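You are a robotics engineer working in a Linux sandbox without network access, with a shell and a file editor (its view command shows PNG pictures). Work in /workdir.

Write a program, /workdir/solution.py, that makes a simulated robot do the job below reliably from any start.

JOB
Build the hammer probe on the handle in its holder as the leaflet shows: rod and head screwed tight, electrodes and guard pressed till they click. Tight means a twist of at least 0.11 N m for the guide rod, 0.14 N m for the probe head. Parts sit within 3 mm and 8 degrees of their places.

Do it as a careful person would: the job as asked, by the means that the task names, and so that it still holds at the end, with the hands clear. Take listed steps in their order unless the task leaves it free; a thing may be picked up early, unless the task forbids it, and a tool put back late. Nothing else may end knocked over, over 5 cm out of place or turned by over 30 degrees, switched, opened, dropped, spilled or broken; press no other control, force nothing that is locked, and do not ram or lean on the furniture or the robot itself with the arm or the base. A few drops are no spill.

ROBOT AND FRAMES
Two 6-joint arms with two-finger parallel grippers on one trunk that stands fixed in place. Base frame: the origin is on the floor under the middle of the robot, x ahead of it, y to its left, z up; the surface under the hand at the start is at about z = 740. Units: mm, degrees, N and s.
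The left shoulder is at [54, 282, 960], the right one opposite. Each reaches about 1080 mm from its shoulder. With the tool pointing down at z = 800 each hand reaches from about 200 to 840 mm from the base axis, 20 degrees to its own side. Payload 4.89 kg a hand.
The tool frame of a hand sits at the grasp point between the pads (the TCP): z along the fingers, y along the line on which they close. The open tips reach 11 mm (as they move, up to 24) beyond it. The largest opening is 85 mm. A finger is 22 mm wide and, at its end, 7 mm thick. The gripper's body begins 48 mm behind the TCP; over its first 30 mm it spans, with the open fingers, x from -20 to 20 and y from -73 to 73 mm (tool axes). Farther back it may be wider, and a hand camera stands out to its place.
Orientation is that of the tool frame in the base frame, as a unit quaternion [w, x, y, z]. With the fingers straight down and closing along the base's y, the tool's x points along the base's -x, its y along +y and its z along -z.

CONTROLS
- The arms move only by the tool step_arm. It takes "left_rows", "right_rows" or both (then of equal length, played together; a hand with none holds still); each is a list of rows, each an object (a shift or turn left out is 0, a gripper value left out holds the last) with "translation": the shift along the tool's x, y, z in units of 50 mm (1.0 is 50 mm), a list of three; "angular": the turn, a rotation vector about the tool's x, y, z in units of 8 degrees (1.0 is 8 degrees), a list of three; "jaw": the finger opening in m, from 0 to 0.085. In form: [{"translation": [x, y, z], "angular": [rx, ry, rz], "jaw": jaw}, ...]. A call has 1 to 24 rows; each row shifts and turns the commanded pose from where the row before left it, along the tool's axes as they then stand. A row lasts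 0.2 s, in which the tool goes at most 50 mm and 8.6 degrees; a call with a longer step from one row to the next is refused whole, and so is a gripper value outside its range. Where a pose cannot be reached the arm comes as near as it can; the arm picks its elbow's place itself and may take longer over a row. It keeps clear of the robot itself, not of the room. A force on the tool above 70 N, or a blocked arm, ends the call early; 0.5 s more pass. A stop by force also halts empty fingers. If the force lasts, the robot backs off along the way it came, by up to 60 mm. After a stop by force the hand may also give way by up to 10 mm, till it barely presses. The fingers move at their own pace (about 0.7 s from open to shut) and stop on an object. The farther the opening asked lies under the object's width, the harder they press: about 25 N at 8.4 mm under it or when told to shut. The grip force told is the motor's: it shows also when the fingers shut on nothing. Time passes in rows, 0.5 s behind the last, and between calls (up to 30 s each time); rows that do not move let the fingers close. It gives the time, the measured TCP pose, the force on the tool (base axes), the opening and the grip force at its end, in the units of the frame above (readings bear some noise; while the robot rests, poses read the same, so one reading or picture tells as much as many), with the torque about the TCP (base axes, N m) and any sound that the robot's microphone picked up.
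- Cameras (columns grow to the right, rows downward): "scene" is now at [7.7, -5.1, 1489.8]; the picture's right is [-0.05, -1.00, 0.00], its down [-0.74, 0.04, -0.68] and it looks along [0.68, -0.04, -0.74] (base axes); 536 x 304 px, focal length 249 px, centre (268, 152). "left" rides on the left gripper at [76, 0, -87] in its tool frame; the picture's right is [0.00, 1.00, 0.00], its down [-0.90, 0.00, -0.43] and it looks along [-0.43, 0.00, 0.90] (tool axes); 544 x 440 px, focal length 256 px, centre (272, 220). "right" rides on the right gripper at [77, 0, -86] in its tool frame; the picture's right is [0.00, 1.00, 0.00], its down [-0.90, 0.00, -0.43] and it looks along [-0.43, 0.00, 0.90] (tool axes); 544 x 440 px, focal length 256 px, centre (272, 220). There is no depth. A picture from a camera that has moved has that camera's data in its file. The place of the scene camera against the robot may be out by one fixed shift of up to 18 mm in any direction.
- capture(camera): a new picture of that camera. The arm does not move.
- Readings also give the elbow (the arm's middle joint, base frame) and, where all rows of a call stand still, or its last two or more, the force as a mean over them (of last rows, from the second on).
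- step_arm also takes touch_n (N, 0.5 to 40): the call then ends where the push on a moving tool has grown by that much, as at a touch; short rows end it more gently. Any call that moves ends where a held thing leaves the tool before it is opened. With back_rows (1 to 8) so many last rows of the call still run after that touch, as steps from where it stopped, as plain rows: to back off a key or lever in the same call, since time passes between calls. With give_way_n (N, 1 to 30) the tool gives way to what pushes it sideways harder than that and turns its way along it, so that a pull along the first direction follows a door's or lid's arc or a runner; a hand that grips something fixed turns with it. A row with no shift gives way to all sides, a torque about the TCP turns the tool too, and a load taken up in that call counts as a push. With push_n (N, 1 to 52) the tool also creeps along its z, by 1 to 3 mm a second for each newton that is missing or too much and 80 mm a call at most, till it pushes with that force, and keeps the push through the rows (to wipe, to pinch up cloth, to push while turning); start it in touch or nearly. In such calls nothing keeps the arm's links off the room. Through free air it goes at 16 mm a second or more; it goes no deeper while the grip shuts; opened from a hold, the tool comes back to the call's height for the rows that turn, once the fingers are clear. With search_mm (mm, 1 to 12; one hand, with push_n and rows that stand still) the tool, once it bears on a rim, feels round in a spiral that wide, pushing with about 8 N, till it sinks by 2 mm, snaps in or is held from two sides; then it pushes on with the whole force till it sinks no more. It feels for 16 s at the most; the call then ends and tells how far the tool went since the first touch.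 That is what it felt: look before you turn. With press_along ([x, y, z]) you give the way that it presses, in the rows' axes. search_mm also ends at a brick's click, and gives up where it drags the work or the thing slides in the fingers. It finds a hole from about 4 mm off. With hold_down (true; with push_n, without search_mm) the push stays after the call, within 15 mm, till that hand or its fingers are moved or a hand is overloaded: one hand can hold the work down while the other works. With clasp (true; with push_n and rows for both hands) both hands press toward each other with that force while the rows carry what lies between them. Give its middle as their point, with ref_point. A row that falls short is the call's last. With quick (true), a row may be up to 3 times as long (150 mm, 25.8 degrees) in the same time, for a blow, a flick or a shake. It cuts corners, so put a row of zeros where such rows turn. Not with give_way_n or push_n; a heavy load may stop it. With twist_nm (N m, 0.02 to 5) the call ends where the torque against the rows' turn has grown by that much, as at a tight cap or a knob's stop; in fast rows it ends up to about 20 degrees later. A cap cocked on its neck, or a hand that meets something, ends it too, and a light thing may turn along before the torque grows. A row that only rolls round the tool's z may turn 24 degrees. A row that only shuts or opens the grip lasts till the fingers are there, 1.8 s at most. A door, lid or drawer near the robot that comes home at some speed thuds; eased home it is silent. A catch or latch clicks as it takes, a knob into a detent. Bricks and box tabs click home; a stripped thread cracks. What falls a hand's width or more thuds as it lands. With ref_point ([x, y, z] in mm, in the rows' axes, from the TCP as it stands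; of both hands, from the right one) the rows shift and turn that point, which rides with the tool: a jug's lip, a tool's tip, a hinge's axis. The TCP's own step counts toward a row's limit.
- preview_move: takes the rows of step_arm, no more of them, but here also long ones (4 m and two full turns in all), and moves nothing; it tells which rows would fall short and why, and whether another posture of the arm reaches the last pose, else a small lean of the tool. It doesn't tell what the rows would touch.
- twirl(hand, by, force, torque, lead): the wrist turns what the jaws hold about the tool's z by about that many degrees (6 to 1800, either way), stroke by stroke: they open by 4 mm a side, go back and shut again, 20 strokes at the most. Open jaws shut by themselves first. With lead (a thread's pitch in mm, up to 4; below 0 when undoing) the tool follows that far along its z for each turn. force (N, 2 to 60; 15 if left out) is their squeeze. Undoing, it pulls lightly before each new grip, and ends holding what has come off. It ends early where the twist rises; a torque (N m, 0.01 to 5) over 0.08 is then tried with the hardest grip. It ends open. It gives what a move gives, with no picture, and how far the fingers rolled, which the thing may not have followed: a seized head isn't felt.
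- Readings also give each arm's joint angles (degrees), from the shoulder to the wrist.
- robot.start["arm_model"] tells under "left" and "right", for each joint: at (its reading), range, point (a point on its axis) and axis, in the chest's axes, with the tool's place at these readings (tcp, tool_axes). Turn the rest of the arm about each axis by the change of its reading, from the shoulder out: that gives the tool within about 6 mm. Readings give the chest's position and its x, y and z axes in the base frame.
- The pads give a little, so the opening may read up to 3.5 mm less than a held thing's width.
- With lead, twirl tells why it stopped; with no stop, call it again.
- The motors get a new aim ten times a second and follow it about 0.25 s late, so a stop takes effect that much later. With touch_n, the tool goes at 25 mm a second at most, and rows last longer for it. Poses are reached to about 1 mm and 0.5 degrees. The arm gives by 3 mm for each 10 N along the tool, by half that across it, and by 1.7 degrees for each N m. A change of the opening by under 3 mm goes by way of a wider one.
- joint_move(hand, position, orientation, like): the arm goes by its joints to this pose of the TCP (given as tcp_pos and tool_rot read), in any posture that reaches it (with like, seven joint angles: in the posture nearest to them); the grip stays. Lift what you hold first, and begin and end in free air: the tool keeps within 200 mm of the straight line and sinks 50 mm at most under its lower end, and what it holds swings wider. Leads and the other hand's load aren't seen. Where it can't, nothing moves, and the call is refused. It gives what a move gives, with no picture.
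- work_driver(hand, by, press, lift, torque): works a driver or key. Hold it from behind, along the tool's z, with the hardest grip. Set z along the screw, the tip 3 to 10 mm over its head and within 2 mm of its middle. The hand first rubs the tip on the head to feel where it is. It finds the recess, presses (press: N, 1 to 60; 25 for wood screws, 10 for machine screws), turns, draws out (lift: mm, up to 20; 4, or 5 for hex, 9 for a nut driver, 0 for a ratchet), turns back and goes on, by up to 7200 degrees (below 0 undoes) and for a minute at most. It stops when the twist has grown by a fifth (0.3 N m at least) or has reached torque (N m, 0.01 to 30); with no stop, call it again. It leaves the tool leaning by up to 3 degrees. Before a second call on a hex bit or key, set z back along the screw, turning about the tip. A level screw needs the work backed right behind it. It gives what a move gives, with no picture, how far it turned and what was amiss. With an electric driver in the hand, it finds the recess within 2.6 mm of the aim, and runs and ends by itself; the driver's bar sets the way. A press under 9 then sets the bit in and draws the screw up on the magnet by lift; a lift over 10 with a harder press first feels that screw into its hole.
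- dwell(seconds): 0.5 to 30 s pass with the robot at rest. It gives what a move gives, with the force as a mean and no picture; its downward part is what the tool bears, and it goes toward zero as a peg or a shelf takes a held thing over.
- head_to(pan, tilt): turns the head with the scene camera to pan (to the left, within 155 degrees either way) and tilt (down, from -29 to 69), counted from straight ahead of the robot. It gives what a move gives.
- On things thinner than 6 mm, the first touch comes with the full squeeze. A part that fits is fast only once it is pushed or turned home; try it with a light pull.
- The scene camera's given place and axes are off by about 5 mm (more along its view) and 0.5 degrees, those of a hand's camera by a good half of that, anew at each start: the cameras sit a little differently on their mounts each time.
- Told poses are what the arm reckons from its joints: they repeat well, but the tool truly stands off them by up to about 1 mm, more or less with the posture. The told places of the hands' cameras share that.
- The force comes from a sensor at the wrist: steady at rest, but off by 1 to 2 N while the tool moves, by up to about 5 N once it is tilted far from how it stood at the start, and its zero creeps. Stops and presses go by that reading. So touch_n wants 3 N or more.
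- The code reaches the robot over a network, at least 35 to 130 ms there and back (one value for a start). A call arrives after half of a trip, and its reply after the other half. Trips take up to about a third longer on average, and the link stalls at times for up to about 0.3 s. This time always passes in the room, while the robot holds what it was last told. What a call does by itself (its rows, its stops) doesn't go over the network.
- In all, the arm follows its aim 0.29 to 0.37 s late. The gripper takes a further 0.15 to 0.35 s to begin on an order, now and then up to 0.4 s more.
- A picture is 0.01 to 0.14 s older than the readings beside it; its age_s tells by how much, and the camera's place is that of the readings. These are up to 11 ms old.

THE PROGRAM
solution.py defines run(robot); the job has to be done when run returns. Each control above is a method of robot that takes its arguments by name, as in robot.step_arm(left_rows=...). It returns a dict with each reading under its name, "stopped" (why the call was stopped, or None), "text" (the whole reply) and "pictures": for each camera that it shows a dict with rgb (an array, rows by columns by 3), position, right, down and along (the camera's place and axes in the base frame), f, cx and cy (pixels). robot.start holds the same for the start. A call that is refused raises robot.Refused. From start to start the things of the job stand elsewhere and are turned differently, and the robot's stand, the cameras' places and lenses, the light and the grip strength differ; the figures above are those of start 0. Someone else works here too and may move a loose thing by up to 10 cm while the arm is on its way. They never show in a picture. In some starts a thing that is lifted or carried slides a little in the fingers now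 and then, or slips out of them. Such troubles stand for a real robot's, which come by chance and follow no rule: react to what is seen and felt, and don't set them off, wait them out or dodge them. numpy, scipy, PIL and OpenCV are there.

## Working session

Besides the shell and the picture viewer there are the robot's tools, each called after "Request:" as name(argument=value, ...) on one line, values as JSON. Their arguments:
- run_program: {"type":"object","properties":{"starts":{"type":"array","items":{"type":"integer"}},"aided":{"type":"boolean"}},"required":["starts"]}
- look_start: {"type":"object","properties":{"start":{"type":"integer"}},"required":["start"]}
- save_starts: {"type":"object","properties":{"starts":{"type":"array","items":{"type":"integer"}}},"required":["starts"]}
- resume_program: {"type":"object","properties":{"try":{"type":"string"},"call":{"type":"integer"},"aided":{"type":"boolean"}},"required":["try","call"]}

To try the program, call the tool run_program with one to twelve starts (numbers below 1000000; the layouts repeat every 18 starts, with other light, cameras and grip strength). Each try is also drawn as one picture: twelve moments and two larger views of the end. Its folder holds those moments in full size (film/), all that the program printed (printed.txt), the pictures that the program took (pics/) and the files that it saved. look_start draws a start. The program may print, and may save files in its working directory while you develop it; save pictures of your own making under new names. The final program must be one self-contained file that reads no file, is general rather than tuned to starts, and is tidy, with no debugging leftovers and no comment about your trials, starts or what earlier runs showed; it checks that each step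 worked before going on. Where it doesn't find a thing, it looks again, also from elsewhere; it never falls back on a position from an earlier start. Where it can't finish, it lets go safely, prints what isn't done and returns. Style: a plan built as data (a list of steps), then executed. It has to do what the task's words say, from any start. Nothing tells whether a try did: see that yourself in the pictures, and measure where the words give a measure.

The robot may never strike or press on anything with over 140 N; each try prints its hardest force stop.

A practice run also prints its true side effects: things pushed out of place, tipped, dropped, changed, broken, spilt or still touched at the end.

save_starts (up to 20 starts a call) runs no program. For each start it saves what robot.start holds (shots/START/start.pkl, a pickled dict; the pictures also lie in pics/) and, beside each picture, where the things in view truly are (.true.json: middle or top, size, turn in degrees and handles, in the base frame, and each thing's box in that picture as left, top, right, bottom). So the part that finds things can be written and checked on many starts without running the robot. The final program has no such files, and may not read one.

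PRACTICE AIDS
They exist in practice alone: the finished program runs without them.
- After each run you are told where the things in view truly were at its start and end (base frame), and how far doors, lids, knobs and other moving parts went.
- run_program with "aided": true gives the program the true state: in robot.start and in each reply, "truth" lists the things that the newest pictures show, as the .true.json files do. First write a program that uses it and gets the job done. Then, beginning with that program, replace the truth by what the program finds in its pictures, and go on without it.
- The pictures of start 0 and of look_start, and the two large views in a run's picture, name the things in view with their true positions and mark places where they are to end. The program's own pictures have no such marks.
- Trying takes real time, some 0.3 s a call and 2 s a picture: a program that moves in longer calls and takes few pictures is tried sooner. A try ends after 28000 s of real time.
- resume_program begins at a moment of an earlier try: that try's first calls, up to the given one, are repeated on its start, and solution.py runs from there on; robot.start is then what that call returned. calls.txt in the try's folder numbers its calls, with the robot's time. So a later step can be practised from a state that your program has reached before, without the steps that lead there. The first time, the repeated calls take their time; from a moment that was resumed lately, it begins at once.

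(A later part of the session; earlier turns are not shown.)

```bash
cd /workdir; cat src/60_grip.py src/80_plan.py
```

```text
# --------------------------------------------------------------------------------- handling things

BACK, LIFT = 75, 80  # how far before a grasp the hand lines up, and how high it lifts
SHOVE = 70  # how far a part is pushed to make room for the hand
LEANS = (0, *(sign * lean for lean in (12, 24, 36, 48, 60, 75, 90, 105, 135) for sign in (1, -1)), 180)


@dataclass(eq=False)
class Grasp:
    """A way for an arm to hold a shape, but for its spin about the shape's axis."""
    arm: Arm
    shape: Shape
    height: float   # of the point on the shape's axis that lies between the pads
    depth: float    # of that point behind the finger tips
    width: float
    lean: float = 0    # of the tool against the axis; at 0 it comes from the top
    offset: float = 0  # of the point from the pads' middle
    play: float = 9    # between the shape and each open finger

    @property
    def opening(self):
        return self.width + 2 * self.play

    @property
    def hold(self):
        """The tool's pose in the shape's frame."""
        return shift(self.height * Z) @ pointing(0, self.lean) @ shift((-self.offset, 0, self.depth - tip(self.width)))

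    @property
    def load(self):
        return Body(self.shape, inv(self.hold))

    def fits(self, tool, solids, without, others):
        """Whether the open hand can come to this pose among the solids, and shut there among those without the shape."""
        way = np.array([tool @ shift(-back * Z) for back in (0, 8, 20, 40)])
        return (self.arm.fits(way[:1], self.width, without, 1.2, others) and self.arm.fits(way, self.opening, solids, 1.2, others)
                and self.arm.fits(tool @ shift(-BACK * Z), self.opening, solids, TRAVEL_MARGIN, others))

    def approach(self, tool):
        self.arm.set_gap(self.opening)
        self.arm.travel(tool @ shift(-BACK * Z))

    def advance(self, tool):
        self.arm.grasp = self
        self.arm.line(tool @ shift(-40 * Z))
        if self.arm.line(tool, 5, touch_n=7, rest=1):
            raise Failed(f'the {self.arm.name} hand met something on its way to the {self.shape.name}')
        self.arm.tare()

    def shut(self, squeeze=None):
        self.arm.set_gap(self.width - (squeeze or self.shape.squeeze))
        if not -3 < self.arm.gap - self.width < 2.5:
            raise Failed(f'the {self.arm.name} hand did not get hold of the {self.shape.name}')


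def grasps(arm, shape, leans=LEANS):
    """All ways to hold the shape, each with a penalty for being less firm than the best."""
    for rank, grip in enumerate(shape.grips):
        for lean, play in itertools.product(leans, (9, 4)):
            for offset in np.sign(lean) * np.array((0, 6, 8) if lean % 90 else (0,)):
                penalty = 10 * rank + 0.4 * abs(lean) + 10 * bool(lean % 90) + 2 * abs(offset) + 4 * (9 - play)
                yield Grasp(arm, shape, *grip, lean, offset, play), penalty


def choose_pick(cell, part, uses):
    """The best grasp and tool pose to pick the part up with, for the first of the uses that any is good for."""
    solids, without = cell.solids(), cell.solids([part])
    choices = []
    for arm in cell.arms:
        for grasp, penalty in grasps(arm, part.shape):
            tools = part.pose @ SPINS @ grasp.hold
            postures, reached = arm.solve(tools)
            tilts = angle(tools[:, :3, 2], -Z)
            costs = penalty + 0.6 * tilts + 0.3 * arm.effort(postures) + 12 * (arm is not cell.nearest(part.middle))
            costs += cell.random.uniform(0, 8 * cell.setbacks, len(costs))
            choices += [(costs[k], grasp, tools[k]) for k in np.flatnonzero(reached & (tilts < 80))]
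    choices.sort(key=lambda choice: choice[0])
    others = {arm: cell.other(arm).parked_balls() for arm in cell.arms}

    @cache
    def fits(index):
        _, grasp, tool = choices[index]
        lifted = np.array([shift(up * Z) @ tool for up in (15, 35, LIFT)])
        return (grasp.fits(tool, solids, without, others[grasp.arm]) and grasp.arm.fits(lifted, grasp.width, without, 1.2)
                and grasp.arm.fits(lifted[-1], grasp.width, without, TRAVEL_MARGIN, others[grasp.arm], grasp.load))

    for use in map(cache, uses):
        for index, (_, grasp, tool) in enumerate(choices):
            if fits(index) and use(grasp):
                return grasp, tool
    raise Failed(f'neither hand can get at the {part.shape.name}')


def take(cell, grasp, tool, part, views):
    """Shut the hand on the part, watching that it is still there."""
    arm, hold = grasp.arm, inv(part.pose) @ tool
    for move in (grasp.approach, grasp.advance):
        move(part.pose @ hold)
        views = [*views, cell.look(arm)]
        confirm(part, views)
    miss = (inv(arm.pose) @ part.pose @ hold)[:3, 3]
    grasp.shut()
    arm.load = Body(part.shape, shift(miss * (X + Z)) @ inv(hold))


def shoves(cell, part):
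    """The level ways, best first, along which the part can slide to a place with more room."""
    solids, balls, found = cell.solids([part], grow=0), part.balls(), []
    things = Solids(cell.things([part]))
    for way in SHOVE * SPINS[:, :3, 0]:
        room = [(solids.distance(balls[:, :3] + share * way + Z) - balls[:, 3]).min() for share in np.linspace(0, 1, 12)]
        end = part.middle + way
        if min(room) > min(room[0], 1) - 1 and (np.abs(apply(inv(cell.board), end) - BOARD[0]) < np.subtract(BOARD[1], 20))[:2].all():
            gain = min(norm((end - cell.probe.at(0))[:2]), 150) + min((things.distance(balls[:, :3] + way) - balls[:, 3]).min(), 50)
            found.append((gain + cell.random.uniform(0, 8 * cell.setbacks), way))
    return [way for _, way in sorted(found, key=lambda pair: -pair[0])]


def shove(cell, part):
    """Push a part that cannot be grasped to a place with more room, with the tips of the shut fingers."""
    solids, without, own = cell.solids(), cell.solids([part]), Solids(part.solids(4))
    tips = gripper_balls(0)[gripper_balls(0)[:, 2] > 0]
    for way, arm in itertools.product(shoves(cell, part), sorted(cell.arms, key=lambda each: each is not cell.nearest(part.middle))):
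        others = cell.other(arm).parked_balls()
        for stance in STANCES[np.argsort(-np.abs(STANCES[:, 2, 2]), kind='stable')]:
            low = (apply(stance, tips[:, :3])[:, 2] - tips[:, 3]).min()
            tool = shift((part.middle - tip(0) * stance[:3, 2]) * (X + Y) + (cell.floor(part.middle) + 2 - low) * Z) @ stance
            while (own.distance(apply(tool, tips[:, :3])) < tips[:, 3]).any():
                tool = shift(-3 * unit(way)) @ tool
            end = shift(way + 7 * unit(way)) @ tool
            if (arm.fits(blend(tool, end, 6), 0, without, 1.2, others) and arm.fits(blend(end, shift(LIFT * Z) @ end, 3), 0, without, 1.2)
                    and arm.fits(blend(tool @ shift(-BACK * Z), tool, 6), 0, solids, 1.2)
                    and arm.fits(np.array([tool @ shift(-BACK * Z), shift(LIFT * Z) @ end]), 0, solids, TRAVEL_MARGIN)):
                cell.other(arm).park()
                arm.set_gap(0)
                arm.travel(tool @ shift(-BACK * Z))
                if not arm.line(tool, 5, touch_n=7):
                    arm.line(end, 4, touch_n=10)
                arm.line(shift(-3 * unit(way)) @ arm.pose)
                return arm.line(shift(LIFT * Z) @ arm.pose)


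def pick(cell, part, uses):
    views = inspect(cell, part)
    try:
        grasp, tool = choose_pick(cell, part, uses)
    except Failed:
        shove(cell, part)
        raise
    arm = grasp.arm
    cell.other(arm).park()
    take(cell, grasp, tool, part, views)
    cell.loose.remove(part)
    arm.line(shift(15 * Z) @ arm.pose, 5)
    arm.line(shift((LIFT - 15) * Z) @ arm.pose)
    return arm


def let_go(arm, way):
    """Open the hand and draw it away."""
    opening, arm.grasp, arm.load = arm.grasp.opening, None, None
    arm.set_gap(opening)
    arm.line(shift(way) @ arm.pose, 12)


def setting(cell, grasp, load, tilts):
    """A tool pose in which the load rests on a free spot of the board, at the first of the tilts that has one."""
    arm, solids, others = grasp.arm, cell.solids(), cell.other(grasp.arm).parked_balls()
    spots = apply(cell.board, np.array([(x, y, 0) for x in range(-150, 1, 25) for y in range(-250, 251, 25)]))
    things = Solids(cell.things())
    costs = norm(spots - cell.board[:3, 3] + 130 * X, axis=1) / 6 - np.minimum(things.distance(spots + 10 * Z), 80)
    lean = np.degrees(np.arctan2(-load.axis[0], -load.axis[2]))
    for tilt, spot in itertools.product(tilts, spots[np.argsort(costs)[:12]]):
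        stance = pointing(0, lean - np.copysign(tilt, lean))
        rest = Body(load.shape, stance @ load.pose)
        tools = shift(spot) @ SPINS @ shift(-rest.middle * (X + Y) - rest.lowest * Z) @ stance
        efforts = cell.random.random(len(tools)) if tilt else arm.effort(arm.solve(tools)[0])
        for tool in tools[np.argsort(efforts)] if stance[2, 2] < -0.2 else ():
            if (grasp.fits(tool, solids, solids, others) and arm.fits(tool, grasp.width, things, 1.2, load=load)
                    and arm.fits(shift(LIFT * Z) @ tool, grasp.width, solids, TRAVEL_MARGIN, others, load)):
                return tool
    return None


def set_down(cell, arm):
    """Put the load on a free spot of the board: upright if that can be done, or else any way."""
    shape = arm.load.shape
    tool = setting(cell, arm.grasp, arm.load, (0, shape.lying[0], 180, 55)[not shape.stands:])
    if tool is None:
        raise Failed(f'there is no place for the {shape.name}')
    cell.other(arm).park()
    arm.travel(shift(LIFT * Z) @ tool)
    arm.line(shift(14 * Z) @ tool)
    arm.line(shift(-2 * Z) @ tool, 2, touch_n=4)
    cell.loose.append(arm.held)
    let_go(arm, -BACK * tool[:3, 2])


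def meeting(cell, giving, load, wanted):
    """Tool poses for the giver and the taker, and the taker's grasp, to pass the load from hand to hand."""
    giver, taker = giving.arm, cell.other(giving.arm)
    taking, solids = Grasp(taker, load.shape, *load.shape.grips[0]), cell.solids()
    if max(taking.width, taking.height - giving.height) < 25 or not wanted(taking):
        return None
    places = [cell.board[:3, 3] * (1, 0, 1) + place for place in ((-80, 0, 170), (-130, 0, 210), (-190, 0, 260))]
    for place, tilt, heading in itertools.product(places, (45, 65, 30), (90, 125, 55)):
        frame = shift(place) @ turn(heading * taker.side * Z) @ turn(tilt * Y) @ shift(-load.shape.height / 2 * Z)
        gives, takes = frame @ SPINS[::2] @ inv(load.pose), frame @ SPINS[::2] @ taking.hold
        for give in sorted(gives, key=lambda tool: tool[2, 2]):
            away = np.array([give @ shift(-back * Z) for back in (0, 15, 40, BACK)])
            if giver.fits(away, giving.opening, solids, TRAVEL_MARGIN) and giver.fits(give, giving.width, solids, TRAVEL_MARGIN, load=load):
                postures = giver.solve(away)[0]
                others = np.vstack([*giver.balls(postures, giving.opening), *giver.balls(postures[:1], giving.width)])
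                for k in np.argsort(taker.effort(taker.solve(takes)[0])):
                    if taking.fits(takes[k], solids, solids, others):
                        return give, inv(give) @ takes[k], taking
    return None


def hand_over(cell, giver, give, relative, taking):
    """Pass the load to the other hand, which takes it from the top."""
    taker, hold = taking.arm, inv(giver.load.pose) @ relative
    taker.park()
    giver.travel(give)
    taking.approach(giver.held.pose @ hold)
    views = [cell.look(giver), cell.look(taker)]
    giver.sight_load(views)
    take(cell, taking, giver.held.pose @ hold, giver.held, views)
    let_go(giver, -BACK * give[:3, 2])
    giver.park()
    return taker


# ---------------------------------------------------------------------------------------- the plan

ATTEMPTS = 8  # at each step
PLAN = (
    Step('screw the guide rod into the handle', ROD, screw, 78, 77, 68, twist=0.2, collar=(25, 7.4, 22)),
    Step('slide the first buffer onto the rod', BUFFER, slide, 202, 91, 91),
    Step('slide the weight onto the rod', WEIGHT, slide, 202, 103, 103),
    Step('slide the second buffer onto the rod', BUFFER, slide, 202, 165, 165),
    Step('screw the probe head onto the rod', HEAD, screw, 202, 196, 190, twist=0.22),
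    Step('press the first electrode into the head', ELECTRODE, press, 219, 210, 210, side=12.5),
    Step('press the second electrode into the head', ELECTRODE, press, 219, 210, 210, side=-12.5),
    Step('press the guard onto the head', GUARD, press, 255, 206, 206),
)


def examine(cell, step):
    """Look at the probe. Gives the step's part as it sits there, or None if it is not there, and the views."""
    cell.pending = step.room(cell)
    target = step.place(cell, step.seat + step.shape.height / 2)[:3, 3]
    views = cell.observe(cell.nearest(target), target, ((200, (35, 60)), (200, (45, 75))), without=[cell.probe, cell.pending])
    sight_probe(cell, [view.behind(Body(step.shape, step.place(cell)).balls()) for view in views])
    guesses = [Body(step.shape, step.place(cell, height) @ spin)
               for height in np.arange(step.seat, step.entry + 1, 4) for spin in step.shape.spins]
    part, merit = best_fit(guesses, views, 2, lambda body: step.height_of(cell, body) > step.seat - 4
                           and norm(apply(inv(step.place(cell)), body.middle)[:2]) < 8)
    cell.pending = part if merit > SEEN else None
    return cell.pending, views


def is_done(cell, step, part):
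    return (part is not None and (cell.fast or step.fasten is slide)
            and norm(part.at(0) - step.place(cell)[:3, 3]) < 2.7 and angle(part.axis, cell.probe.axis) < 6)


def carry_out(cell, step, shapes):
    """Do one step, or what a setback has left of it, and see that it is done."""
    part, views = examine(cell, step) if cell.pending else (None, [])
    if not is_done(cell, step, part):
        cell.fast = False
        if not cell.carrier() and all(body.shape is not step.shape for body in cell.loose or ()):
            survey(cell, shapes[bool(part):])
        if part:
            take_up(cell, step, part, views)
        else:
            bring_on(cell, fetch(cell, step), step)
        part, _ = examine(cell, step)
        if not is_done(cell, step, part):
            raise Failed(f'the {step.shape.name} is not fast in its place')
    pose = cell.probe.pose
    if step.shape is HEAD:  # the probe's x is to point at the far socket, which is filled first
        pose = pose @ turn(rotvec_of(inv(pose) @ part.pose) * Z)
        pose = pose @ turn(180 * Z * (pose[0, 0] < 0))
    cell.probe = Body(joined((cell.probe.shape, 0, 0), (step.shape, step.side, step.seat)), pose)
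    cell.pending, cell.fast = None, False


def stand_back(cell):
    """Free the hands from whatever they are at, and take them out of the way. The handle is let go last."""
    for arm in sorted(cell.arms, key=lambda each: (bool(each.grasp) and each.grasp.shape is HANDLE, bool(each.load))):
        if arm.load and not arm.line(shift(8 * Z) @ arm.pose, 2, touch_n=12):
            near = norm((arm.held.middle - cell.probe.at(0))[:2]) < 40
            clear = cell.probe.at(cell.probe.shape.height + HOVER if near else LIFT)[2]
            arm.line(shift(max(clear - arm.held.lowest, 0) * Z) @ arm.pose, 8)
            continue
        if arm.grasp:
            let_go(arm, -BACK * arm.pose[:3, 2])
        arm.park()


def recover(cell, step):
    """After a setback a part that is not in a hand may be anywhere, on the probe too."""
    stand_back(cell)
    if not cell.carrier():
        cell.loose, cell.pending = None, step.room(cell) if cell.calibrated else None


def finish(cell):
    """Put down what is still held, and leave the hands clear."""
    stand_back(cell)
    arm = cell.carrier()
    if arm:
        set_down(cell, arm)
        arm.park()


def run(robot):
    cell = Cell(robot)
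    steps = list(PLAN)
    while steps and cell.setbacks < ATTEMPTS:
        try:
            if cell.setbacks:
                recover(cell, steps[0])
            carry_out(cell, steps[0], [step.shape for step in steps])
            print('Done:', steps.pop(0).text)
            cell.setbacks = 0
        except (Failed, robot.Refused) as trouble:
            print(f'Setback ({steps[0].text}): {trouble}')
            cell.setbacks += 1
    for _ in range(3):
        try:
            finish(cell)
            break
        except (Failed, robot.Refused) as trouble:
            print(f'Setback (clear the hands): {trouble}')
    for step in steps:
        print('Not done:', step.text)
```

```bash
cd /workdir; cat src/70_mount.py; cat dev/log.py dev/fault.py dev/undo.py dev/rec.py
```

```text
# ------------------------------------------------------------------------------ mounting the parts

HOVER = 30       # how far over the probe's top a part is brought
PITCH = 1.5      # of both threads
ROLL_END = 160   # how far the wrist rolls either way
RETRIES = ((0, 0), (0, 0), (1.5, 0), (-1.5, 0), (0, 1.5), (0, -1.5))  # where a part is tried, off its aim


@dataclass(frozen=True)
class Step:
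    """One step of the leaflet. Heights are those of the part's foot over the handle's foot."""
    text: str
    shape: Shape
    fasten: Callable
    entry: float        # where it would meet a rim, if it were off its place
    start: float        # where it comes to rest before it is fastened
    seat: float         # where it ends
    side: float = 0     # how far it sits beside the probe's axis
    twist: float = 0    # the torque to screw it to
    collar: tuple = ()  # a thicker grip for that torque

    def place(self, cell, height=None):
        return cell.probe.pose @ shift((self.side, 0, self.seat if height is None else height))

    def height_of(self, cell, body):
        return apply(inv(cell.probe.pose), body.at(0))[2]

    def room(self, cell):
        """The room that the part may take up on the probe, before it is in its place."""
        top = self.entry + self.shape.height
        return Body(Shape('room', top, ((self.side, self.seat, top, self.shape.radius, 0),)), cell.probe.pose)


def descent(cell, step, load, spin, low):
    """Tool poses along the way on which the load is lowered onto the probe, down to that height."""
    heights = np.linspace(low, cell.probe.shape.height + HOVER, 5)
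    return np.array([step.place(cell, height) @ spin @ inv(load.pose) for height in heights])


def mounting(cell, step, grasp, load, spins=SPINS):
    """The spin about its axis at which the load can be brought onto the probe, and the height at which
    the hand has to let go of it. None, if it cannot be mounted as it is held."""
    arm, solids, others = grasp.arm, cell.solids([cell.pending], grow=0), cell.other(grasp.arm).parked_balls()
    if angle(load.axis, -Z) > (9 if step.twist else 115):
        return None
    postures, reached = arm.solve(step.place(cell) @ spins @ inv(load.pose))
    costs = np.abs(postures[:, 5] - ROLL_END) if step.twist else arm.effort(postures)
    lows = np.arange(step.seat, step.entry - 15, 6) if step.fasten is slide else [step.seat]
    for low, spin in itertools.product(lows, spins[reached][np.argsort(costs[reached])]):
        tools = descent(cell, step, load, spin, low - 2 * (step.fasten is slide))
        if all(arm.fits(tools, gap, solids, 1.2, others) for gap in (grasp.width, grasp.opening)):
            return spin, low
    return None


def mounts(cell, step, grasp):
    return mounting(cell, step, grasp, grasp.load) is not None


def fetch(cell, step):
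    """Get the part into a hand that can mount it. If it cannot be picked up that way, it is set down
    upright in between, passed from hand to hand, or else laid where it can be got at better."""
    direct = partial(mounts, cell, step)

    def stands(grasp):
        return step.shape.stands and abs(grasp.lean) < 70 and setting(cell, grasp, grasp.load, [0]) is not None

    def passes(grasp):
        return abs(grasp.lean) >= 90 and meeting(cell, grasp, grasp.load, direct) is not None

    for _ in range(4):
        arm = cell.carrier()
        if arm is None:
            parts = sorted((part for part in cell.loose if part.shape is step.shape),
                           key=lambda part: norm(part.middle - cell.probe.at(0)))
            if not parts:
                raise Failed(f'the {step.shape.name} is nowhere to be seen')
            arm = pick(cell, parts[cell.setbacks // 2 % len(parts)], (direct, stands, passes, lambda grasp: True))
        if mounting(cell, step, arm.grasp, arm.load):
            return arm
        if not stands(arm.grasp) and (plan := meeting(cell, arm.grasp, arm.load, direct)):
            hand_over(cell, arm, *plan)
        else:
            set_down(cell, arm)
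    raise Failed(f'the {step.shape.name} cannot be held the right way')


def sight_probe(cell, views):
    """Correct the pose of the probe, which can rock and turn in its holder."""
    views = [view.behind(cell.holder.balls()) for view in views]
    probe, score = refine(cell.probe, views, (2, 2, 0.7, 1, 1, 3), (7, 5, 3, 2, 2), frame=cell.probe.pose)
    if score < 0.15:
        raise Failed('the probe is not to be seen in its holder')
    cell.probe = probe


def watch(cell, arm, target, way):
    """Bring the other hand's camera to look at the target from the side that the arm's own camera judges
    least well, clear of the arm on its way."""
    other, own = cell.other(arm), (apply(arm.pose, CAMERA) - target) * (X + Y)
    unlike = [target + sign * unit(own) + 0.4 * Z for sign in (1, -1)]
    swept = arm.balls(arm.solve(way)[0], arm.gap).reshape(-1, 4)
    for distance, apart in ((190, 60), (230, 60), (200, 35), (270, 20), (330, 20)):
        pose = cell.viewpoint(other, target, distance, (55, 85), unlike, apart, [cell.probe], swept)
        if pose is not None:
            return other.travel(pose)


def hold_handle(cell, arm, step):
    """Let the other hand hold the handle, out of the way of the arm as it turns the part."""
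    holder, solids, without = cell.other(arm), cell.solids(), cell.solids([cell.probe])
    postures = arm.solve(step.place(cell) @ SPINS[::2] @ inv(arm.load.pose))[0]
    others = arm.balls(postures, arm.grasp.opening).reshape(-1, 4)
    choices = []
    for lean, play in itertools.product((50, 42, 58, 35, -50), (11, 5)):
        grasp = Grasp(holder, HANDLE, *HANDLE.grips[0], lean, play=play)
        tools = cell.probe.pose @ SPINS @ grasp.hold
        costs = angle(tools[:, :3, 2] * (X + Y), (0.15, -holder.side, 0)) + abs(lean - 50) + 4 * (11 - play)
        choices += [(cost + cell.random.uniform(0, 10 * cell.setbacks), grasp, tool) for cost, tool in zip(costs, tools)]
    for _, grasp, tool in sorted(choices, key=lambda choice: choice[0]):
        if grasp.fits(tool, solids, without, others):
            grasp.approach(tool)
            grasp.advance(tool)
            return grasp.shut()
    raise Failed('there is no room to hold the handle')


def bring_on(cell, arm, step):
    """Put the held part onto the probe, aiming by both hands' cameras, and fasten it."""
    spin, low = mounting(cell, step, arm.grasp, arm.load)
    other, hover = cell.other(arm), cell.probe.shape.height + HOVER

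    def tool(height, miss=(0, 0)):
        return step.place(cell, height) @ shift((*miss, 0)) @ spin @ inv(arm.load.pose)

    other.park()
    arm.travel(tool(hover))
    if step.twist:
        hold_handle(cell, arm, step)
    for miss in RETRIES:
        if not step.twist:
            watch(cell, arm, step.place(cell, step.entry)[:3, 3], descent(cell, step, arm.load, spin, step.entry + 6))
        for height in (hover, step.entry + 14):
            arm.line(tool(height), 8, rest=1)
            views = [cell.look(each) for each in cell.arms]
            arm.sight_load([view.behind(cell.probe.balls()) for view in views])
            sight_probe(cell, [view.behind(arm.held.balls()) for view in views])
            _, low = mounting(cell, step, arm.grasp, arm.load, spin[None]) or (None, None)
            if low is None:
                raise Failed(f'the {step.shape.name} has shifted in the hand')
        if not step.twist:
            other.park()
        arm.line(tool(step.entry + 6, miss), 3, rest=2)
        arm.tare()
        goal = max(low, step.start) - 1.5
        if not arm.line(tool(max(goal, step.entry - 20), miss), 2, touch_n=4) and goal < step.entry - 20:
            arm.line(tool(goal, miss), 4, touch_n=5)
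        if step.height_of(cell, arm.held) < min(step.entry - 3.5, goal + 12) or step.entry - step.start < 3:
            if step.fasten(cell, arm, step):
                return
        arm.line(shift((hover - step.height_of(cell, arm.held)) * cell.probe.axis) @ arm.pose, 6)
    raise Failed(f'the {step.shape.name} does not go on')


def take_up(cell, step, part, views):
    """Take hold of a part that was left on the probe unfinished, and fasten it."""
    grasp, tool = choose_pick(cell, part, [partial(mounts, cell, step)])
    arm = grasp.arm
    cell.other(arm).park()
    take(cell, grasp, tool, part, views)
    cell.pending = None
    if step.twist:
        hold_handle(cell, arm, step)
    if step.fasten is slide or step.height_of(cell, part) > step.start + 4 or not step.fasten(cell, arm, step):
        raise Failed(f'the {step.shape.name} has to be put on anew')


def holds(cell, arm):
    """Pull lightly at the part, and tell whether it is fast."""
    for _ in range(5):
        arm.line(shift(1.5 * cell.probe.axis) @ arm.pose, 1, rest=4)
        if (arm.idle - arm.reading('ft_force')) @ cell.probe.axis > 3.3:
            return True
    return False


def slide(cell, arm, step):
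    """Let a part that is threaded on the rod slide home."""
    let_go(arm, (cell.probe.shape.height + HOVER - step.height_of(cell, arm.held)) * cell.probe.axis)
    return True


def press(cell, arm, step):
    """Press a part home till it clicks. Tells whether it is fast."""
    for push in (4, 7, 11):
        if not cell.fast:
            arm.line(shift(-(2 + 0.6 * push) * cell.probe.axis) @ arm.pose, 1, touch_n=push)
    if not cell.fast and not holds(cell, arm):
        return False
    cell.fast = True
    let_go(arm, (step.shape.height + 10) * cell.probe.axis)
    return True


def swing(cell, arm, body, degrees, **options):
    """Turn the hand about the axis of the body between its pads, the way that tightens."""
    middle = apply(arm.pose, body.at(arm.grasp.height))
    turns = np.linspace(0, -degrees, 2 + int(abs(degrees) / 8))
    return arm.follow(np.array([about(middle, each * cell.probe.axis) @ arm.pose for each in turns]), **options)


def roll(arm, end, step=24, lead=0, **options):
    """Roll the wrist to that angle by so many degrees a row, following a thread of that lead."""
    degrees = arm.posture[5] - end
    count = int(abs(degrees) / step) + 1
    row = {'angular': [0, 0, degrees / count / 8], 'translation': [0, 0, lead * degrees / count / 360 / 50]}
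    return arm.play([row] * count, **options)


def screw(cell, arm, step):
    """Start the thread and run the part down it, then tighten it. Tells whether the thread took."""
    if step.collar or step.height_of(cell, arm.held) > step.seat + 2:
        stroke = arm.posture[5] + ROLL_END
        swing(cell, arm, arm.load, stroke, push_n=4, twist_nm=0.12)
        part = arm.held
        if not holds(cell, arm):
            swing(cell, arm, arm.load, arm.posture[5] + ROLL_END - stroke)
            return False
        arm.load = None
        run_down(cell, arm, step, part)
    arm.load = None
    tighten(cell, arm, step)
    cell.fast = True
    let_go(cell.other(arm), -BACK * cell.other(arm).pose[:3, 2])
    return True


def run_down(cell, arm, step, part):
    """Centre the hand on the part, and turn it stroke by stroke until it meets its seat."""
    grasp = arm.grasp
    arm.set_gap(grasp.opening)
    upright = turn(np.degrees(np.cross(cell.probe.axis, arm.pose[:3, 2]))) @ arm.pose
    arm.line(shift(part.at(grasp.height) - apply(upright, grasp.load.at(grasp.height))) @ upright, 3)
    turns = (step.height_of(cell, part) - step.seat) / PITCH + 2.5
    for _ in range(int(turns * 180 / ROLL_END)):
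        arm.set_gap(grasp.opening)
        roll(arm, ROLL_END)
        grasp.shut()
        if roll(arm, -ROLL_END, 13.5, PITCH, twist_nm=0.1):
            return


def twists(cell, arm):
    """The torques about the probe's axis with which the arm turns the part and the other holds against it."""
    def felt(hand):
        lever = hand.pose[:3, 3] - apply(hand.pose, hand.grasp.load.at(hand.grasp.height))
        return (hand.reading('ft_torque') + np.cross(lever / 1000, hand.reading('ft_force'))) @ cell.probe.axis

    arm.play([{}] * 3)
    return np.array([felt(arm), -felt(cell.other(arm))])


def tighten(cell, arm, step):
    """Turn the part in small steps, by its collar if it has one, until both hands feel the step's torque.
    The zero of the turning hand's sensor drifts as it swings, so its reading alone is not believed."""
    grasp, span = arm.grasp, 100
    if step.collar:
        let_go(arm, (step.shape.height - grasp.height + 40) * cell.probe.axis)
        cell.pending = Body(step.shape, step.place(cell))
        grasp, tool, span = choose_tightening(cell, arm, step)
        grasp.approach(tool)
        grasp.advance(tool)
    turned = 0
    for _ in range(6):
        arm.set_gap(grasp.opening)
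        if step.collar:
            swing(cell, arm, grasp.load, -turned)
        else:
            roll(arm, max(arm.posture[5], span - ROLL_END))
        zero, turned, torque = twists(cell, arm), 0, 0
        grasp.shut()
        while turned < span and torque < step.twist:
            more = 1.5 if torque > 0.1 or not turned else 3 if torque > 0.05 else 8
            swing(cell, arm, grasp.load, more)
            turning, holding = twists(cell, arm) - zero
            turned, torque = turned + more, min((turning + holding) / 2, holding + 0.04)
        if torque >= step.twist:
            return let_go(arm, -BACK * arm.pose[:3, 2])
    raise Failed(f'the {step.shape.name} does not get tight')


def choose_tightening(cell, arm, step):
    """A grasp on the collar from the side, with the tool's pose and how far it can swing from there."""
    solids, without, others = cell.solids(grow=0), cell.solids([cell.pending], grow=0), cell.other(arm).present_balls()
    best = 0, None, None
    for lean in (50, 42, 58, 35):
        grasp = Grasp(arm, step.shape, *step.collar, lean)
        tools = cell.pending.pose @ SPINS @ grasp.hold
        free = [grasp.fits(tool, solids, without, others) for tool in tools]
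        for k, tool in enumerate(tools):
            span = 15 * (len(list(itertools.takewhile(bool, (free[k - n] for n in range(7))))) - 1)
            if span > best[0]:
                best = span, grasp, tool
        if best[0] >= 60:
            break
    if best[0] < 15:
        raise Failed(f'there is no room to tighten the {step.shape.name}')
    return best[1], best[2], best[0] - 6


# ---- dev logging trailer
import pickle,time,sys,traceback,builtins,os
TR=[]; REC=[]; VIS=[]; G={}
def tr(*a):
    TR.append('%d %.0f '%(G.get('n',0),G.get('t',0))+' '.join(str(x) for x in a))
def r1(x): return np.round(np.asarray(x,float),1).tolist()
_print=builtins.print
def print(*a):
    tr('>>',*a)
    if not str(a[0]).startswith('Done'): _print('[%d]'%G.get('n',0),*a)
NAMES={'guide rod':'guide rod','buffer':'rubber buffer','slide weight':'slide weight','probe head':'probe head','electrode':'electrode','guard':'electrode guard','handle':'probe handle'}
def truth_err(body):
    T=[t for t in G.get('truth',{}).values() if t['name']==NAMES.get(body.shape.name,'probe handle')]
    if not T: return ''
    mid=body.at(39) if body.shape.name=='probe' else body.middle
    t=min(T,key=lambda t:norm(mid-t['centre']))
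    return 'err%s tilt %.0f/%s yaw %.0f/%s'%(r1(mid-t['centre']),angle(body.axis,Z),t['tilt'],np.degrees(np.arctan2(body.pose[1,0],body.pose[0,0])),t['yaw'])
class Rec:
    def __init__(s,r): s.r=r; s.start=G.get('start',r.start); s.Refused=r.Refused
    def __getattr__(s,k):
        def f(**a):
            G['n']=G.get('n',0)+1
            try: o=getattr(s.r,k)(**a)
            except s.r.Refused as e: tr('REFUSED',k,e); raise
            G['t']=o.get('t',G.get('t',0))
            if o.get('truth'):
                names={t['name'] for t in o['truth']}
                old={kk:t for kk,t in G.get('truth',{}).items() if t['name'] not in names}
                G['truth']={**old,**{(t['name'],i):t for i,t in enumerate(o['truth'])}} if k=='capture' else G.get('truth',{})
            oo={kk:v for kk,v in o.items() if kk!='pictures'}
            if k=='capture':
                pic=dict(o['pictures'][a['camera']]); pic['rgb']=cv2.imencode('.jpg',pic['rgb'],[cv2.IMWRITE_JPEG_QUALITY,98,cv2.IMWRITE_JPEG_SAMPLING_FACTOR,cv2.IMWRITE_JPEG_SAMPLING_FACTOR_444])[1]; oo['pic']=pic
                o['pictures'][a['camera']]['idx']=G['n']
            REC.append((G['n'],k,a,oo))
            if k=='step_arm':
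                h='left' if 'left_rows' in a else 'right'; rows=a[h+'_rows']
                heard=[l for l in o['text'].splitlines() if l.startswith('heard')]
                oth='right' if h=='left' else 'left'
                tr('  ',h[0],len(rows),{kk:v for kk,v in a.items() if not kk.endswith('_rows')} or '',('jaw %.1f'%(rows[0]['jaw']*1000)) if 'jaw' in rows[0] else '',
                   'p',r1(o[h+'_tcp_pos']),'F',r1(o[h+'_ft_force']),'Tz',o[h+'_ft_torque'][2],'oF',r1(o[oth+'_ft_force']),o[oth+'_ft_torque'][2],'gap',o[h+'_finger_gap'],o[h+'_grip_force'],(o['stopped'] or '')[:60],*heard)
            return o
        return f
_vi=View.__init__
def _vinit(s,picture,arm): _vi(s,picture,arm); s.idx=picture.get('idx')
View.__init__=_vinit
def dump(x):
    if isinstance(x,View): return ('view',x.idx,x.arm.name,x.arm.mount.copy(),x.screens.astype(np.float32))
    if isinstance(x,Body): return ('body',tuple(getattr(x.shape,f) for f in x.shape.__dataclass_fields__),x.pose.copy())
    if isinstance(x,(list,tuple)): return [dump(y) for y in x]
    if isinstance(x,Cell): return ('cell',x.board.copy(),dump(x.probe),dump(x.loose))
    if isinstance(x,Shape): return ('shape',x.name)
    if isinstance(x,(Arm,Grasp)) or callable(x): return None
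    return x
_refine=refine
def refine(body,views,*a,**k):
    out,score=_refine(body,views,*a,**k); who=sys._getframe(1).f_code.co_name
    if who not in('best_fit',):
        VIS.append(('refine',who,G['n'],dump([body,views]),a,k,dump(out),score))
        tr('refine',who,body.shape.name,[v.idx for v in views],'score %.2f'%score,'moved',r1(out.middle-body.middle),'%.1f'%angle(out.axis,body.axis),truth_err(out))
    return out,score
_best=best_fit
def best_fit(guesses,views,span,ok):
    b,m=_best(guesses,views,span,ok); cell=views[0].arm.cell
    if sys._getframe(1).f_code.co_name!='find_parts':
        VIS.append(('best_fit',sys._getframe(1).f_code.co_name,G['n'],dump([cell,guesses[0],views]),span,{},dump(b),m))
        tr('best_fit' if sys._getframe(1).f_code.co_name=='inspect' else 'refine examine',guesses[0].shape.name,[v.idx for v in views],'merit %.2f'%m,b and truth_err(b))
    return b,m
_fp=find_parts
def find_parts(cell,views,shapes):
    VIS.append(('find_parts','',G['n'],dump([cell,views,shapes])))
    o=_fp(cell,views,shapes)
    for b in cell.loose: tr('found',b.shape.name,r1(b.middle),truth_err(b))
    tr('missing',[s.name for s in o]); return o
def _wrap(name,show=lambda *a:''):
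    f=globals()[name]
    def g(*a,**k):
        tr(name,show(*a)); o=f(*a,**k)
        if isinstance(o,(bool,float,np.floating)) or name=='twists': tr(name,'->',np.round(np.asarray(o,float),2))
        return o
    globals()[name]=g
for _n in('survey','find_station','inspect','set_down','hand_over','hold_handle','watch','tighten','examine','stand_back','twists','let_go','holds','take_up','press'):
    if _n in globals(): _wrap(_n)
_wrap('take',lambda c,g,*a:(g.arm.name,g.shape.name,g.height,g.lean,g.offset,g.play))
_co=carry_out
def carry_out(cell,step,*a):
    tr('=====',step.text)
    G.setdefault('states',{})[G.get('n',0)]=dict(step=[s.text for s in PLAN].index(step.text),cell=dump(cell),mounts=[x.mount.copy() for x in cell.arms])
    return _co(cell,step,*a)
def undump(x,views=None):
    if isinstance(x,tuple) and x[0]=='body':
        known={s.name:s for s in(HANDLE,ROD,BUFFER,WEIGHT,HEAD,ELECTRODE,GUARD)}
        return Body(known.get(x[1][0]) or Shape(*x[1]),x[2])
    if isinstance(x,list): return [undump(y) for y in x]
    return x
_run=run
def run(robot):
    t0=time.time()
    try:
        if 'prepare' in globals(): prepare(Rec(robot))
        if not G.get('skip'): _run(Rec(robot))
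    except Exception: _print(traceback.format_exc()[-900:]); tr(traceback.format_exc())
    finally:
        open('trace.txt','w').write('\n'.join(TR)+'\n')
        pickle.dump(dict(rec=REC,vis=VIS,states=G.get('states'),start={k:v for k,v in robot.start.items() if k!='pictures'}),open('rec.pkl','wb'))
        _print('sim %.0f real %.0f cpu %.0f calls %d'%(G.get('t',0),time.time()-t0,time.process_time(),G.get('n',0)))
# ---- dev fault injector: lets go of a carried part at a random moment
F=dict(rng=None,plan={},count=0)
_play=Arm.play
def _fplay(arm,rows,**o):
    if F['rng'] is None: F['rng']=np.random.default_rng(int(arm.cell.readings['pictures'].get('scene',next(iter(arm.cell.readings['pictures'].values())))['rgb'].sum())%100000)
    key=G.get('step')
    if arm.load and not o and 'jaw' not in rows[0] and not arm.cell.other(arm).grasp:
        if key not in F['plan']: F['plan'][key]=int(F['rng'].integers(0,7)) if F['rng'].random()<CHANCE.get(arm.load.shape.name,0.4) else -1
        F['plan'][key]-=1
        if F['plan'][key]==-1:
            k=int(F['rng'].integers(1,len(rows)+1)); _play(arm,rows[:k]); w=arm.grasp.width
            _print('[%d] FAULT'%G['n'],arm.load.shape.name,np.round(apply(inv(arm.cell.board),arm.held.middle)))
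            tr('FAULT',arm.load.shape.name)
            _play(arm,[{'jaw':(w+6)/1000}]); _play(arm,[{'jaw':(w-arm.grasp.shape.squeeze)/1000}])
            rows=rows[k:]
    return _play(arm,rows,**o)
Arm.play=_fplay
_co2=carry_out
def carry_out(cell,step,*a):
    G['step']=step.text
    return _co2(cell,step,*a)
CHANCE={'guide rod':0.7,'buffer':0.25,'electrode':0.6}
# ---- dev: measures the breakaway torque after tightening, then tightens again
_tg=tighten; _lg=let_go
def tighten(cell,arm,step):
    G['tight']=(cell,step)
    try: return _tg(cell,arm,step)
    finally: G['tight']=None
def let_go(arm,way):
    if G.get('tight') and abs(norm(way)-BACK)<0.01 and way@arm.pose[:3,2]<-BACK+0.1:
        (cell,step),g=G['tight'],arm.grasp; G['tight']=None
        arm.set_gap(g.opening); zero=(twists(cell,arm)+twists(cell,arm))/2; g.shut(); out=[]
        for _ in range(5):
            swing(cell,arm,g.load,-1.0); out.append(zero-twists(cell,arm))
        _print('undo',step.shape.name,' '.join('%.2f'%np.mean(o) for o in out))
        for _ in range(14):
            swing(cell,arm,g.load,1.5)
            if np.mean(twists(cell,arm)-zero)>step.twist: break
    return _lg(arm,way)
import pickle,types,cv2,numpy as np
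import sol
from sol import *
from data import mont,draw,cell_of
KNOWN={s.name:s for s in(HANDLE,ROD,BUFFER,WEIGHT,HEAD,ELECTRODE,GUARD)}
class Run:
    def __init__(s,run,start):
        d=pickle.load(open(f'/workdir/runs/{run}_start{start}/rec.pkl','rb')); s.__dict__.update(d); s.by={r[0]:r for r in s.rec}
        s.cell=Cell(types.SimpleNamespace(start=s.start))
    def readings(s,n):
        r=dict(s.start)
        for k,c,a,o in s.rec:
            if k>n: break
            if c!='capture': r.update(o)
        return r
    def view(s,idx,mount=None,screens=None):
        n,k,a,o=s.by[idx]; pic=dict(o['pic']); pic['rgb']=cv2.imdecode(pic['rgb'],1)
        arm=s.cell.arms[a['camera']=='right']
        if mount is not None: arm.mount=mount
        v=View(pic,arm); v.raw=pic['rgb']; v.idx=idx; v.truth=o.get('truth')
        if screens is not None: v.screens=screens
        return v
    def undump(s,x):
        if isinstance(x,tuple):
            if x[0]=='view': return s.view(x[1],x[3],x[4])
            if x[0]=='body': return Body(KNOWN.get(x[1][0]) or Shape(*x[1]),x[2])
            if x[0]=='shape': return KNOWN[x[1]]
            if x[0]=='cell':
                c=s.cell; c.settle(x[1]); c.probe=s.undump(x[2]); c.loose=s.undump(x[3]); return c
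        if isinstance(x,list): return [s.undump(y) for y in x]
        return x
    def show(s,n,who=None,z=3,half=60):
        ims=[]
        for e in s.vis:
            if e[2]==n and e[0]!='find_parts' and (who is None or e[1]==who):
                views=s.undump(e[3])[-1]; b=s.undump(e[6])
                if b: ims+=[draw(v,b,z,half) for v in views[-2:]]
        return ims
if __name__=='__main__':
    import sys
    ims=[]
    for a in sys.argv[1:]:
        run,st,n,*w=a.replace('/',':').split(':'); ims+=Run(run,st).show(int(n),w[0] if w else None,*map(int,w[1:]))
    mont(ims,4)
```

```bash
cd /workdir; cat runs/026_start62/printed.txt; grep -n "" runs/026_start62/trace.txt | awk -F'[: ]' '$2>=300 && $2<=420' | cut -c1-200 | grep -v "^[0-9]*:[0-9]* [0-9]*    [lr] [0-9]*   p" | head -120
```

```text
[47] FAULT guide rod [-121.  163.   29.]
[50] Setback (screw the guide rod into the handle): the guide rod slipped out of the left hand
undo guide rod 0.14 0.17 0.23 0.23 0.19
[245] FAULT slide weight [ 62. 231.  58.]
[247] Setback (slide the weight onto the rod): the slide weight slipped out of the left hand
[311] Setback (slide the second buffer onto the rod): the buffer slipped out of the right hand
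[332] Setback (slide the second buffer onto the rod): the buffer is not where it was
[354] Setback (slide the second buffer onto the rod): the buffer has moved
[373] Setback (slide the second buffer onto the rod): neither hand can get at the buffer
[402] Setback (slide the second buffer onto the rod): there is no free way for the left arm
[405] Setback (slide the second buffer onto the rod): there is no free way for the left arm
[408] Setback (slide the second buffer onto the rod): there is no free way for the left arm
[411] Setback (slide the second buffer onto the rod): there is no free way for the left arm
[420] Not done: slide the second buffer onto the rod
[420] Not done: screw the probe head onto the rod
[420] Not done: press the first electrode into the head
[420] Not done: press the second electrode into the head
[420] Not done: press the guard onto the head
sim 777 real 1481 cpu 63 calls 420
428:301 546 best_fit buffer [299, 301] merit 0.48 err[-1.1, -0.4, -0.2] tilt 1/0 yaw 0/-41.0
429:301 546 take ('right', 'buffer', 6, 0, np.int64(0), 9)
430:302 548    r 1  jaw 44.0 p [659.5, -277.6, 820.3] F [0.3, -0.7, -1.0] Tz 0.0 oF [0.2, -0.1, 0.3] 0.01 gap 44.0 0.2 
432:304 550 refine confirm buffer [304] score 0.55 moved [-0.1, 0.3, -0.9] 1.4 err[-1.2, -0.0, -1.1] tilt 1/0 yaw 0/-41.0
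433:304 550 refine confirm buffer [299, 301, 304] score 0.55 moved [-0.0, 0.0, -0.1] 0.7 err[-1.1, -0.3, -0.2] tilt 0/0 yaw 0/-41.0
435:306 554    r 9 {'touch_n': 7}  p [672.2, -352.3, 774.3] F [0.6, -0.8, -1.1] Tz 0.02 oF [-0.2, 0.0, 0.3] 0.0 gap 44.0 0.1 
436:307 554 refine confirm buffer [307] score 0.55 moved [-0.1, 0.4, -0.3] 0.5 err[-1.2, 0.1, -0.6] tilt 1/0 yaw 0/-41.0
437:307 554 refine confirm buffer [299, 301, 304, 307] score 0.56 moved [-0.1, 0.0, 0.1] 0.3 err[-1.2, -0.3, -0.2] tilt 0/0 yaw 0/-41.0
438:308 556    r 1  jaw 22.0 p [672.1, -352.3, 774.6] F [0.9, -0.4, -1.1] Tz 0.01 oF [-0.4, -0.1, 0.3] 0.01 gap 25.7 11.5 
442:311 562 >> Setback (slide the second buffer onto the rod): the buffer slipped out of the right hand
443:311 562 stand_back 
444:311 562 let_go 
445:312 563    r 1  jaw 44.0 p [756.7, -184.7, 945.6] F [0.4, 0.0, -1.0] Tz 0.01 oF [0.2, 0.1, 0.2] 0.01 gap 44.0 0.1 
448:314 570 ===== slide the second buffer onto the rod
449:314 570 examine 
452:318 575 refine sight_probe probe [316, 318] score 0.53 moved [-0.4, 0.2, 0.1] 0.3 err[-1.8, -0.5, -0.7] tilt 1/0 yaw -0/-89.0
453:318 575 refine examine buffer [316, 318] merit 0.01 err[-4.5, -2.0, 109.1] tilt 9/0 yaw -0/71.0
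454:318 575 survey 
461:328 592 found guard [665.1, -26.1, 777.4] err[-0.9, -1.1, 0.4] tilt 0/0 yaw 0/14.0
462:328 592 found probe head [540.5, -149.7, 760.4] err[-1.5, 0.3, 1.4] tilt 14/14 yaw 77/-103.0
463:328 592 found buffer [722.6, -287.8, 758.8] err[-0.4, -2.8, -10.2] tilt 4/0 yaw 0/-41.0
464:328 592 found electrode [797.2, -160.7, 773.0] err[-0.8, 0.3, 2.0] tilt 1/0 yaw 0/123.0
465:328 592 found electrode [655.6, -166.4, 773.3] err[-0.4, -0.4, 2.3] tilt 1/0 yaw 0/65.0
466:328 592 missing []
467:328 592 inspect 
470:332 599 best_fit buffer [330, 332] merit 0.14 err[1.2, 0.9, -9.6] tilt 6/0 yaw -0/-41.0
471:332 599 >> Setback (slide the second buffer onto the rod): the buffer is not where it was
472:332 599 stand_back 
474:333 602 ===== slide the second buffer onto the rod
475:333 602 examine 
478:337 608 refine sight_probe probe [335, 337] score 0.52 moved [-0.2, -0.3, 0.4] 0.1 err[-1.9, -0.8, -0.3] tilt 0/0 yaw -0/-89.0
479:337 608 refine examine buffer [335, 337] merit 0.02 err[1.1, 1.0, 98.6] tilt 11/0 yaw -0/71.0
480:337 608 survey 
487:347 625 found guard [664.9, -25.8, 777.8] err[-1.1, -0.8, 0.8] tilt 0/0 yaw 0/14.0
488:347 625 found probe head [540.4, -149.7, 760.6] err[-1.6, 0.3, 1.6] tilt 14/14 yaw 77/-103.0
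489:347 625 found buffer [722.4, -285.4, 757.7] err[-0.6, -0.4, -11.3] tilt 1/0 yaw -0/-41.0
490:347 625 found electrode [655.7, -166.4, 773.0] err[-0.3, -0.4, 2.0] tilt 1/0 yaw 0/65.0
491:347 625 found electrode [797.1, -160.5, 772.0] err[-0.9, 0.5, 1.0] tilt 1/0 yaw 0/123.0
492:347 625 missing []
493:347 625 inspect 
496:351 632 best_fit buffer [349, 351] merit 0.20 err[5.1, 5.1, -8.1] tilt 4/0 yaw -0/-41.0
497:351 632 take ('right', 'buffer', 8, 36, np.int64(6), 9)
500:354 640 refine confirm buffer [354] score 0.11 moved [-1.0, 0.1, 1.1] 0.5 err[4.1, 5.2, -7.0] tilt 3/0 yaw -0/-41.0
501:354 640 >> Setback (slide the second buffer onto the rod): the buffer has moved
502:354 640 stand_back 
504:355 645 ===== slide the second buffer onto the rod
505:355 645 examine 
508:359 651 refine sight_probe probe [357, 359] score 0.51 moved [0.0, 0.2, -0.1] 0.1 err[-1.9, -0.5, -0.4] tilt 0/0 yaw -0/-89.0
509:359 651 refine examine buffer [357, 359] merit 0.02 err[-7.9, -1.0, 111.2] tilt 11/0 yaw -0/71.0
510:359 651 survey 
517:369 668 found guard [664.8, -25.8, 777.7] err[-1.2, -0.8, 0.7] tilt 0/0 yaw 0/14.0
518:369 668 found probe head [540.6, -150.0, 760.4] err[-1.4, 0.0, 1.4] tilt 13/14 yaw 78/-103.0
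519:369 668 found buffer [723.2, -285.9, 758.2] err[0.2, -0.9, -10.8] tilt 2/0 yaw -0/-41.0
520:369 668 found electrode [655.5, -166.9, 772.6] err[-0.5, -0.9, 1.6] tilt 3/0 yaw 0/65.0
521:369 668 found electrode [797.7, -160.4, 772.9] err[-0.3, 0.6, 1.9] tilt 1/0 yaw 0/123.0
522:369 668 missing []
523:369 668 inspect 
526:373 674 best_fit buffer [371, 373] merit 0.22 err[2.4, -0.2, -9.2] tilt 15/0 yaw 180/-41.0
527:373 674 >> Setback (slide the second buffer onto the rod): neither hand can get at the buffer
528:373 674 stand_back 
530:374 689 ===== slide the second buffer onto the rod
531:374 689 examine 
534:378 695 refine sight_probe probe [376, 378] score 0.51 moved [-0.0, -0.1, -0.1] 0.1 err[-2.0, -0.6, -0.5] tilt 0/0 yaw -0/-89.0
535:378 695 refine examine buffer [376, 378] merit 0.02 err[-8.6, -0.1, 108.5] tilt 8/0 yaw -0/71.0
536:378 695 survey 
543:388 712 found guard [665.1, -25.9, 778.0] err[-0.9, -0.9, 1.0] tilt 0/0 yaw 0/14.0
544:388 712 found probe head [541.6, -148.3, 758.9] err[-0.4, 1.7, -0.1] tilt 8/14 yaw 87/-103.0
545:388 712 found buffer [722.1, -283.4, 758.2] err[-0.9, 1.6, -10.8] tilt 5/0 yaw -0/-41.0
546:388 712 found electrode [797.1, -160.8, 772.2] err[-0.9, 0.2, 1.2] tilt 1/0 yaw 0/123.0
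547:388 712 found electrode [655.6, -166.9, 772.8] err[-0.4, -0.9, 1.8] tilt 3/0 yaw 0/65.0
548:388 712 missing []
549:388 712 inspect 
552:392 720 best_fit buffer [390, 392] merit 0.20 err[4.6, 1.6, -6.6] tilt 29/0 yaw -180/-41.0
553:392 720 take ('right', 'buffer', 8, -48, np.int64(0), 9)
555:394 724 refine confirm buffer [394] score 0.18 moved [-2.7, -2.2, 0.2] 0.2 err[1.9, -0.6, -6.4] tilt 29/0 yaw -180/-41.0
556:394 724 refine confirm buffer [390, 392, 394] score 0.21 moved [-0.0, 0.0, 0.1] 0.4 err[4.6, 1.6, -6.6] tilt 29/0 yaw -180/-41.0
558:396 728    r 9 {'touch_n': 7}  p [732.0, -277.6, 783.2] F [1.1, -0.7, -0.5] Tz -0.06 oF [0.1, 0.1, 0.1] 0.02 gap 44.0 0.0 
559:397 728 refine confirm buffer [397] score 0.22 moved [-2.3, -1.2, 1.4] 1.1 err[2.3, 0.4, -5.2] tilt 28/0 yaw -180/-41.0
560:397 728 refine confirm buffer [390, 392, 394, 397] score 0.19 moved [0.0, -0.1, 0.1] 0.4 err[4.6, 1.5, -6.5] tilt 29/0 yaw -180/-41.0
561:398 730    r 1  jaw 22.0 p [731.8, -276.1, 785.2] F [0.1, 4.4, 3.3] Tz -0.13 oF [0.2, -0.2, 0.1] 0.02 gap 26.4 13.9 
566:402 738 watch 
567:402 738 >> Setback (slide the second buffer onto the rod): there is no free way for the left arm
568:402 738 stand_back 
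569:403 742    r 5 {'touch_n': 12}  p [753.2, -53.5, 1010.3] F [0.0, -1.1, -1.0] Tz 0.05 oF [-0.1, -0.2, -0.4] 0.01 gap 26.0 13.0 
571:404 743 ===== slide the second buffer onto the rod
573:405 744 watch 
574:405 744 >> Setback (slide the second buffer onto the rod): there is no free way for the left arm
575:405 744 stand_back 
576:406 747    r 5 {'touch_n': 12}  p [753.8, -54.9, 1009.6] F [-0.2, -1.2, -1.1] Tz 0.07 oF [-0.1, -0.3, 0.1] 0.03 gap 26.0 13.8 
578:407 748 ===== slide the second buffer onto the rod
580:408 749 watch 
581:408 749 >> Setback (slide the second buffer onto the rod): there is no free way for the left arm
582:408 749 stand_back 
583:409 753    r 5 {'touch_n': 12}  p [754.4, -53.8, 1010.4] F [0.1, -1.2, -0.8] Tz 0.04 oF [0.8, 0.1, 0.2] 0.02 gap 26.0 13.5 
585:410 754 ===== slide the second buffer onto the rod
587:411 755 watch 
588:411 755 >> Setback (slide the second buffer onto the rod): there is no free way for the left arm
589:411 755 stand_back 
590:412 759    r 5 {'touch_n': 12}  p [754.5, -54.4, 1010.1] F [0.6, -0.5, -0.8] Tz -0.04 oF [0.4, -0.2, 0.0] 0.0 gap 26.0 13.3 
592:413 760 set_down 
596:417 769    r 8 {'touch_n': 4}  p [612.7, -110.2, 781.4] F [0.8, -1.6, 1.3] Tz 0.05 oF [0.0, -0.1, 0.2] 0.02 gap 26.0 14.0 stopped in row 8 (right hand): the force on the tool changed
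597:417 769 let_go 
598:418 771    r 1  jaw 44.0 p [612.7, -110.2, 781.4] F [0.5, -1.2, 0.7] Tz 0.05 oF [0.2, 0.0, 0.1] 0.03 gap 44.3 0.2 
601:420 777 >> Not done: slide the second buffer onto the rod
602:420 777 >> Not done: screw the probe head onto the rod
603:420 777 >> Not done: press the first electrode into the head
604:420 777 >> Not done: press the second electrode into the head
605:420 777 >> Not done: press the guard onto the head
```

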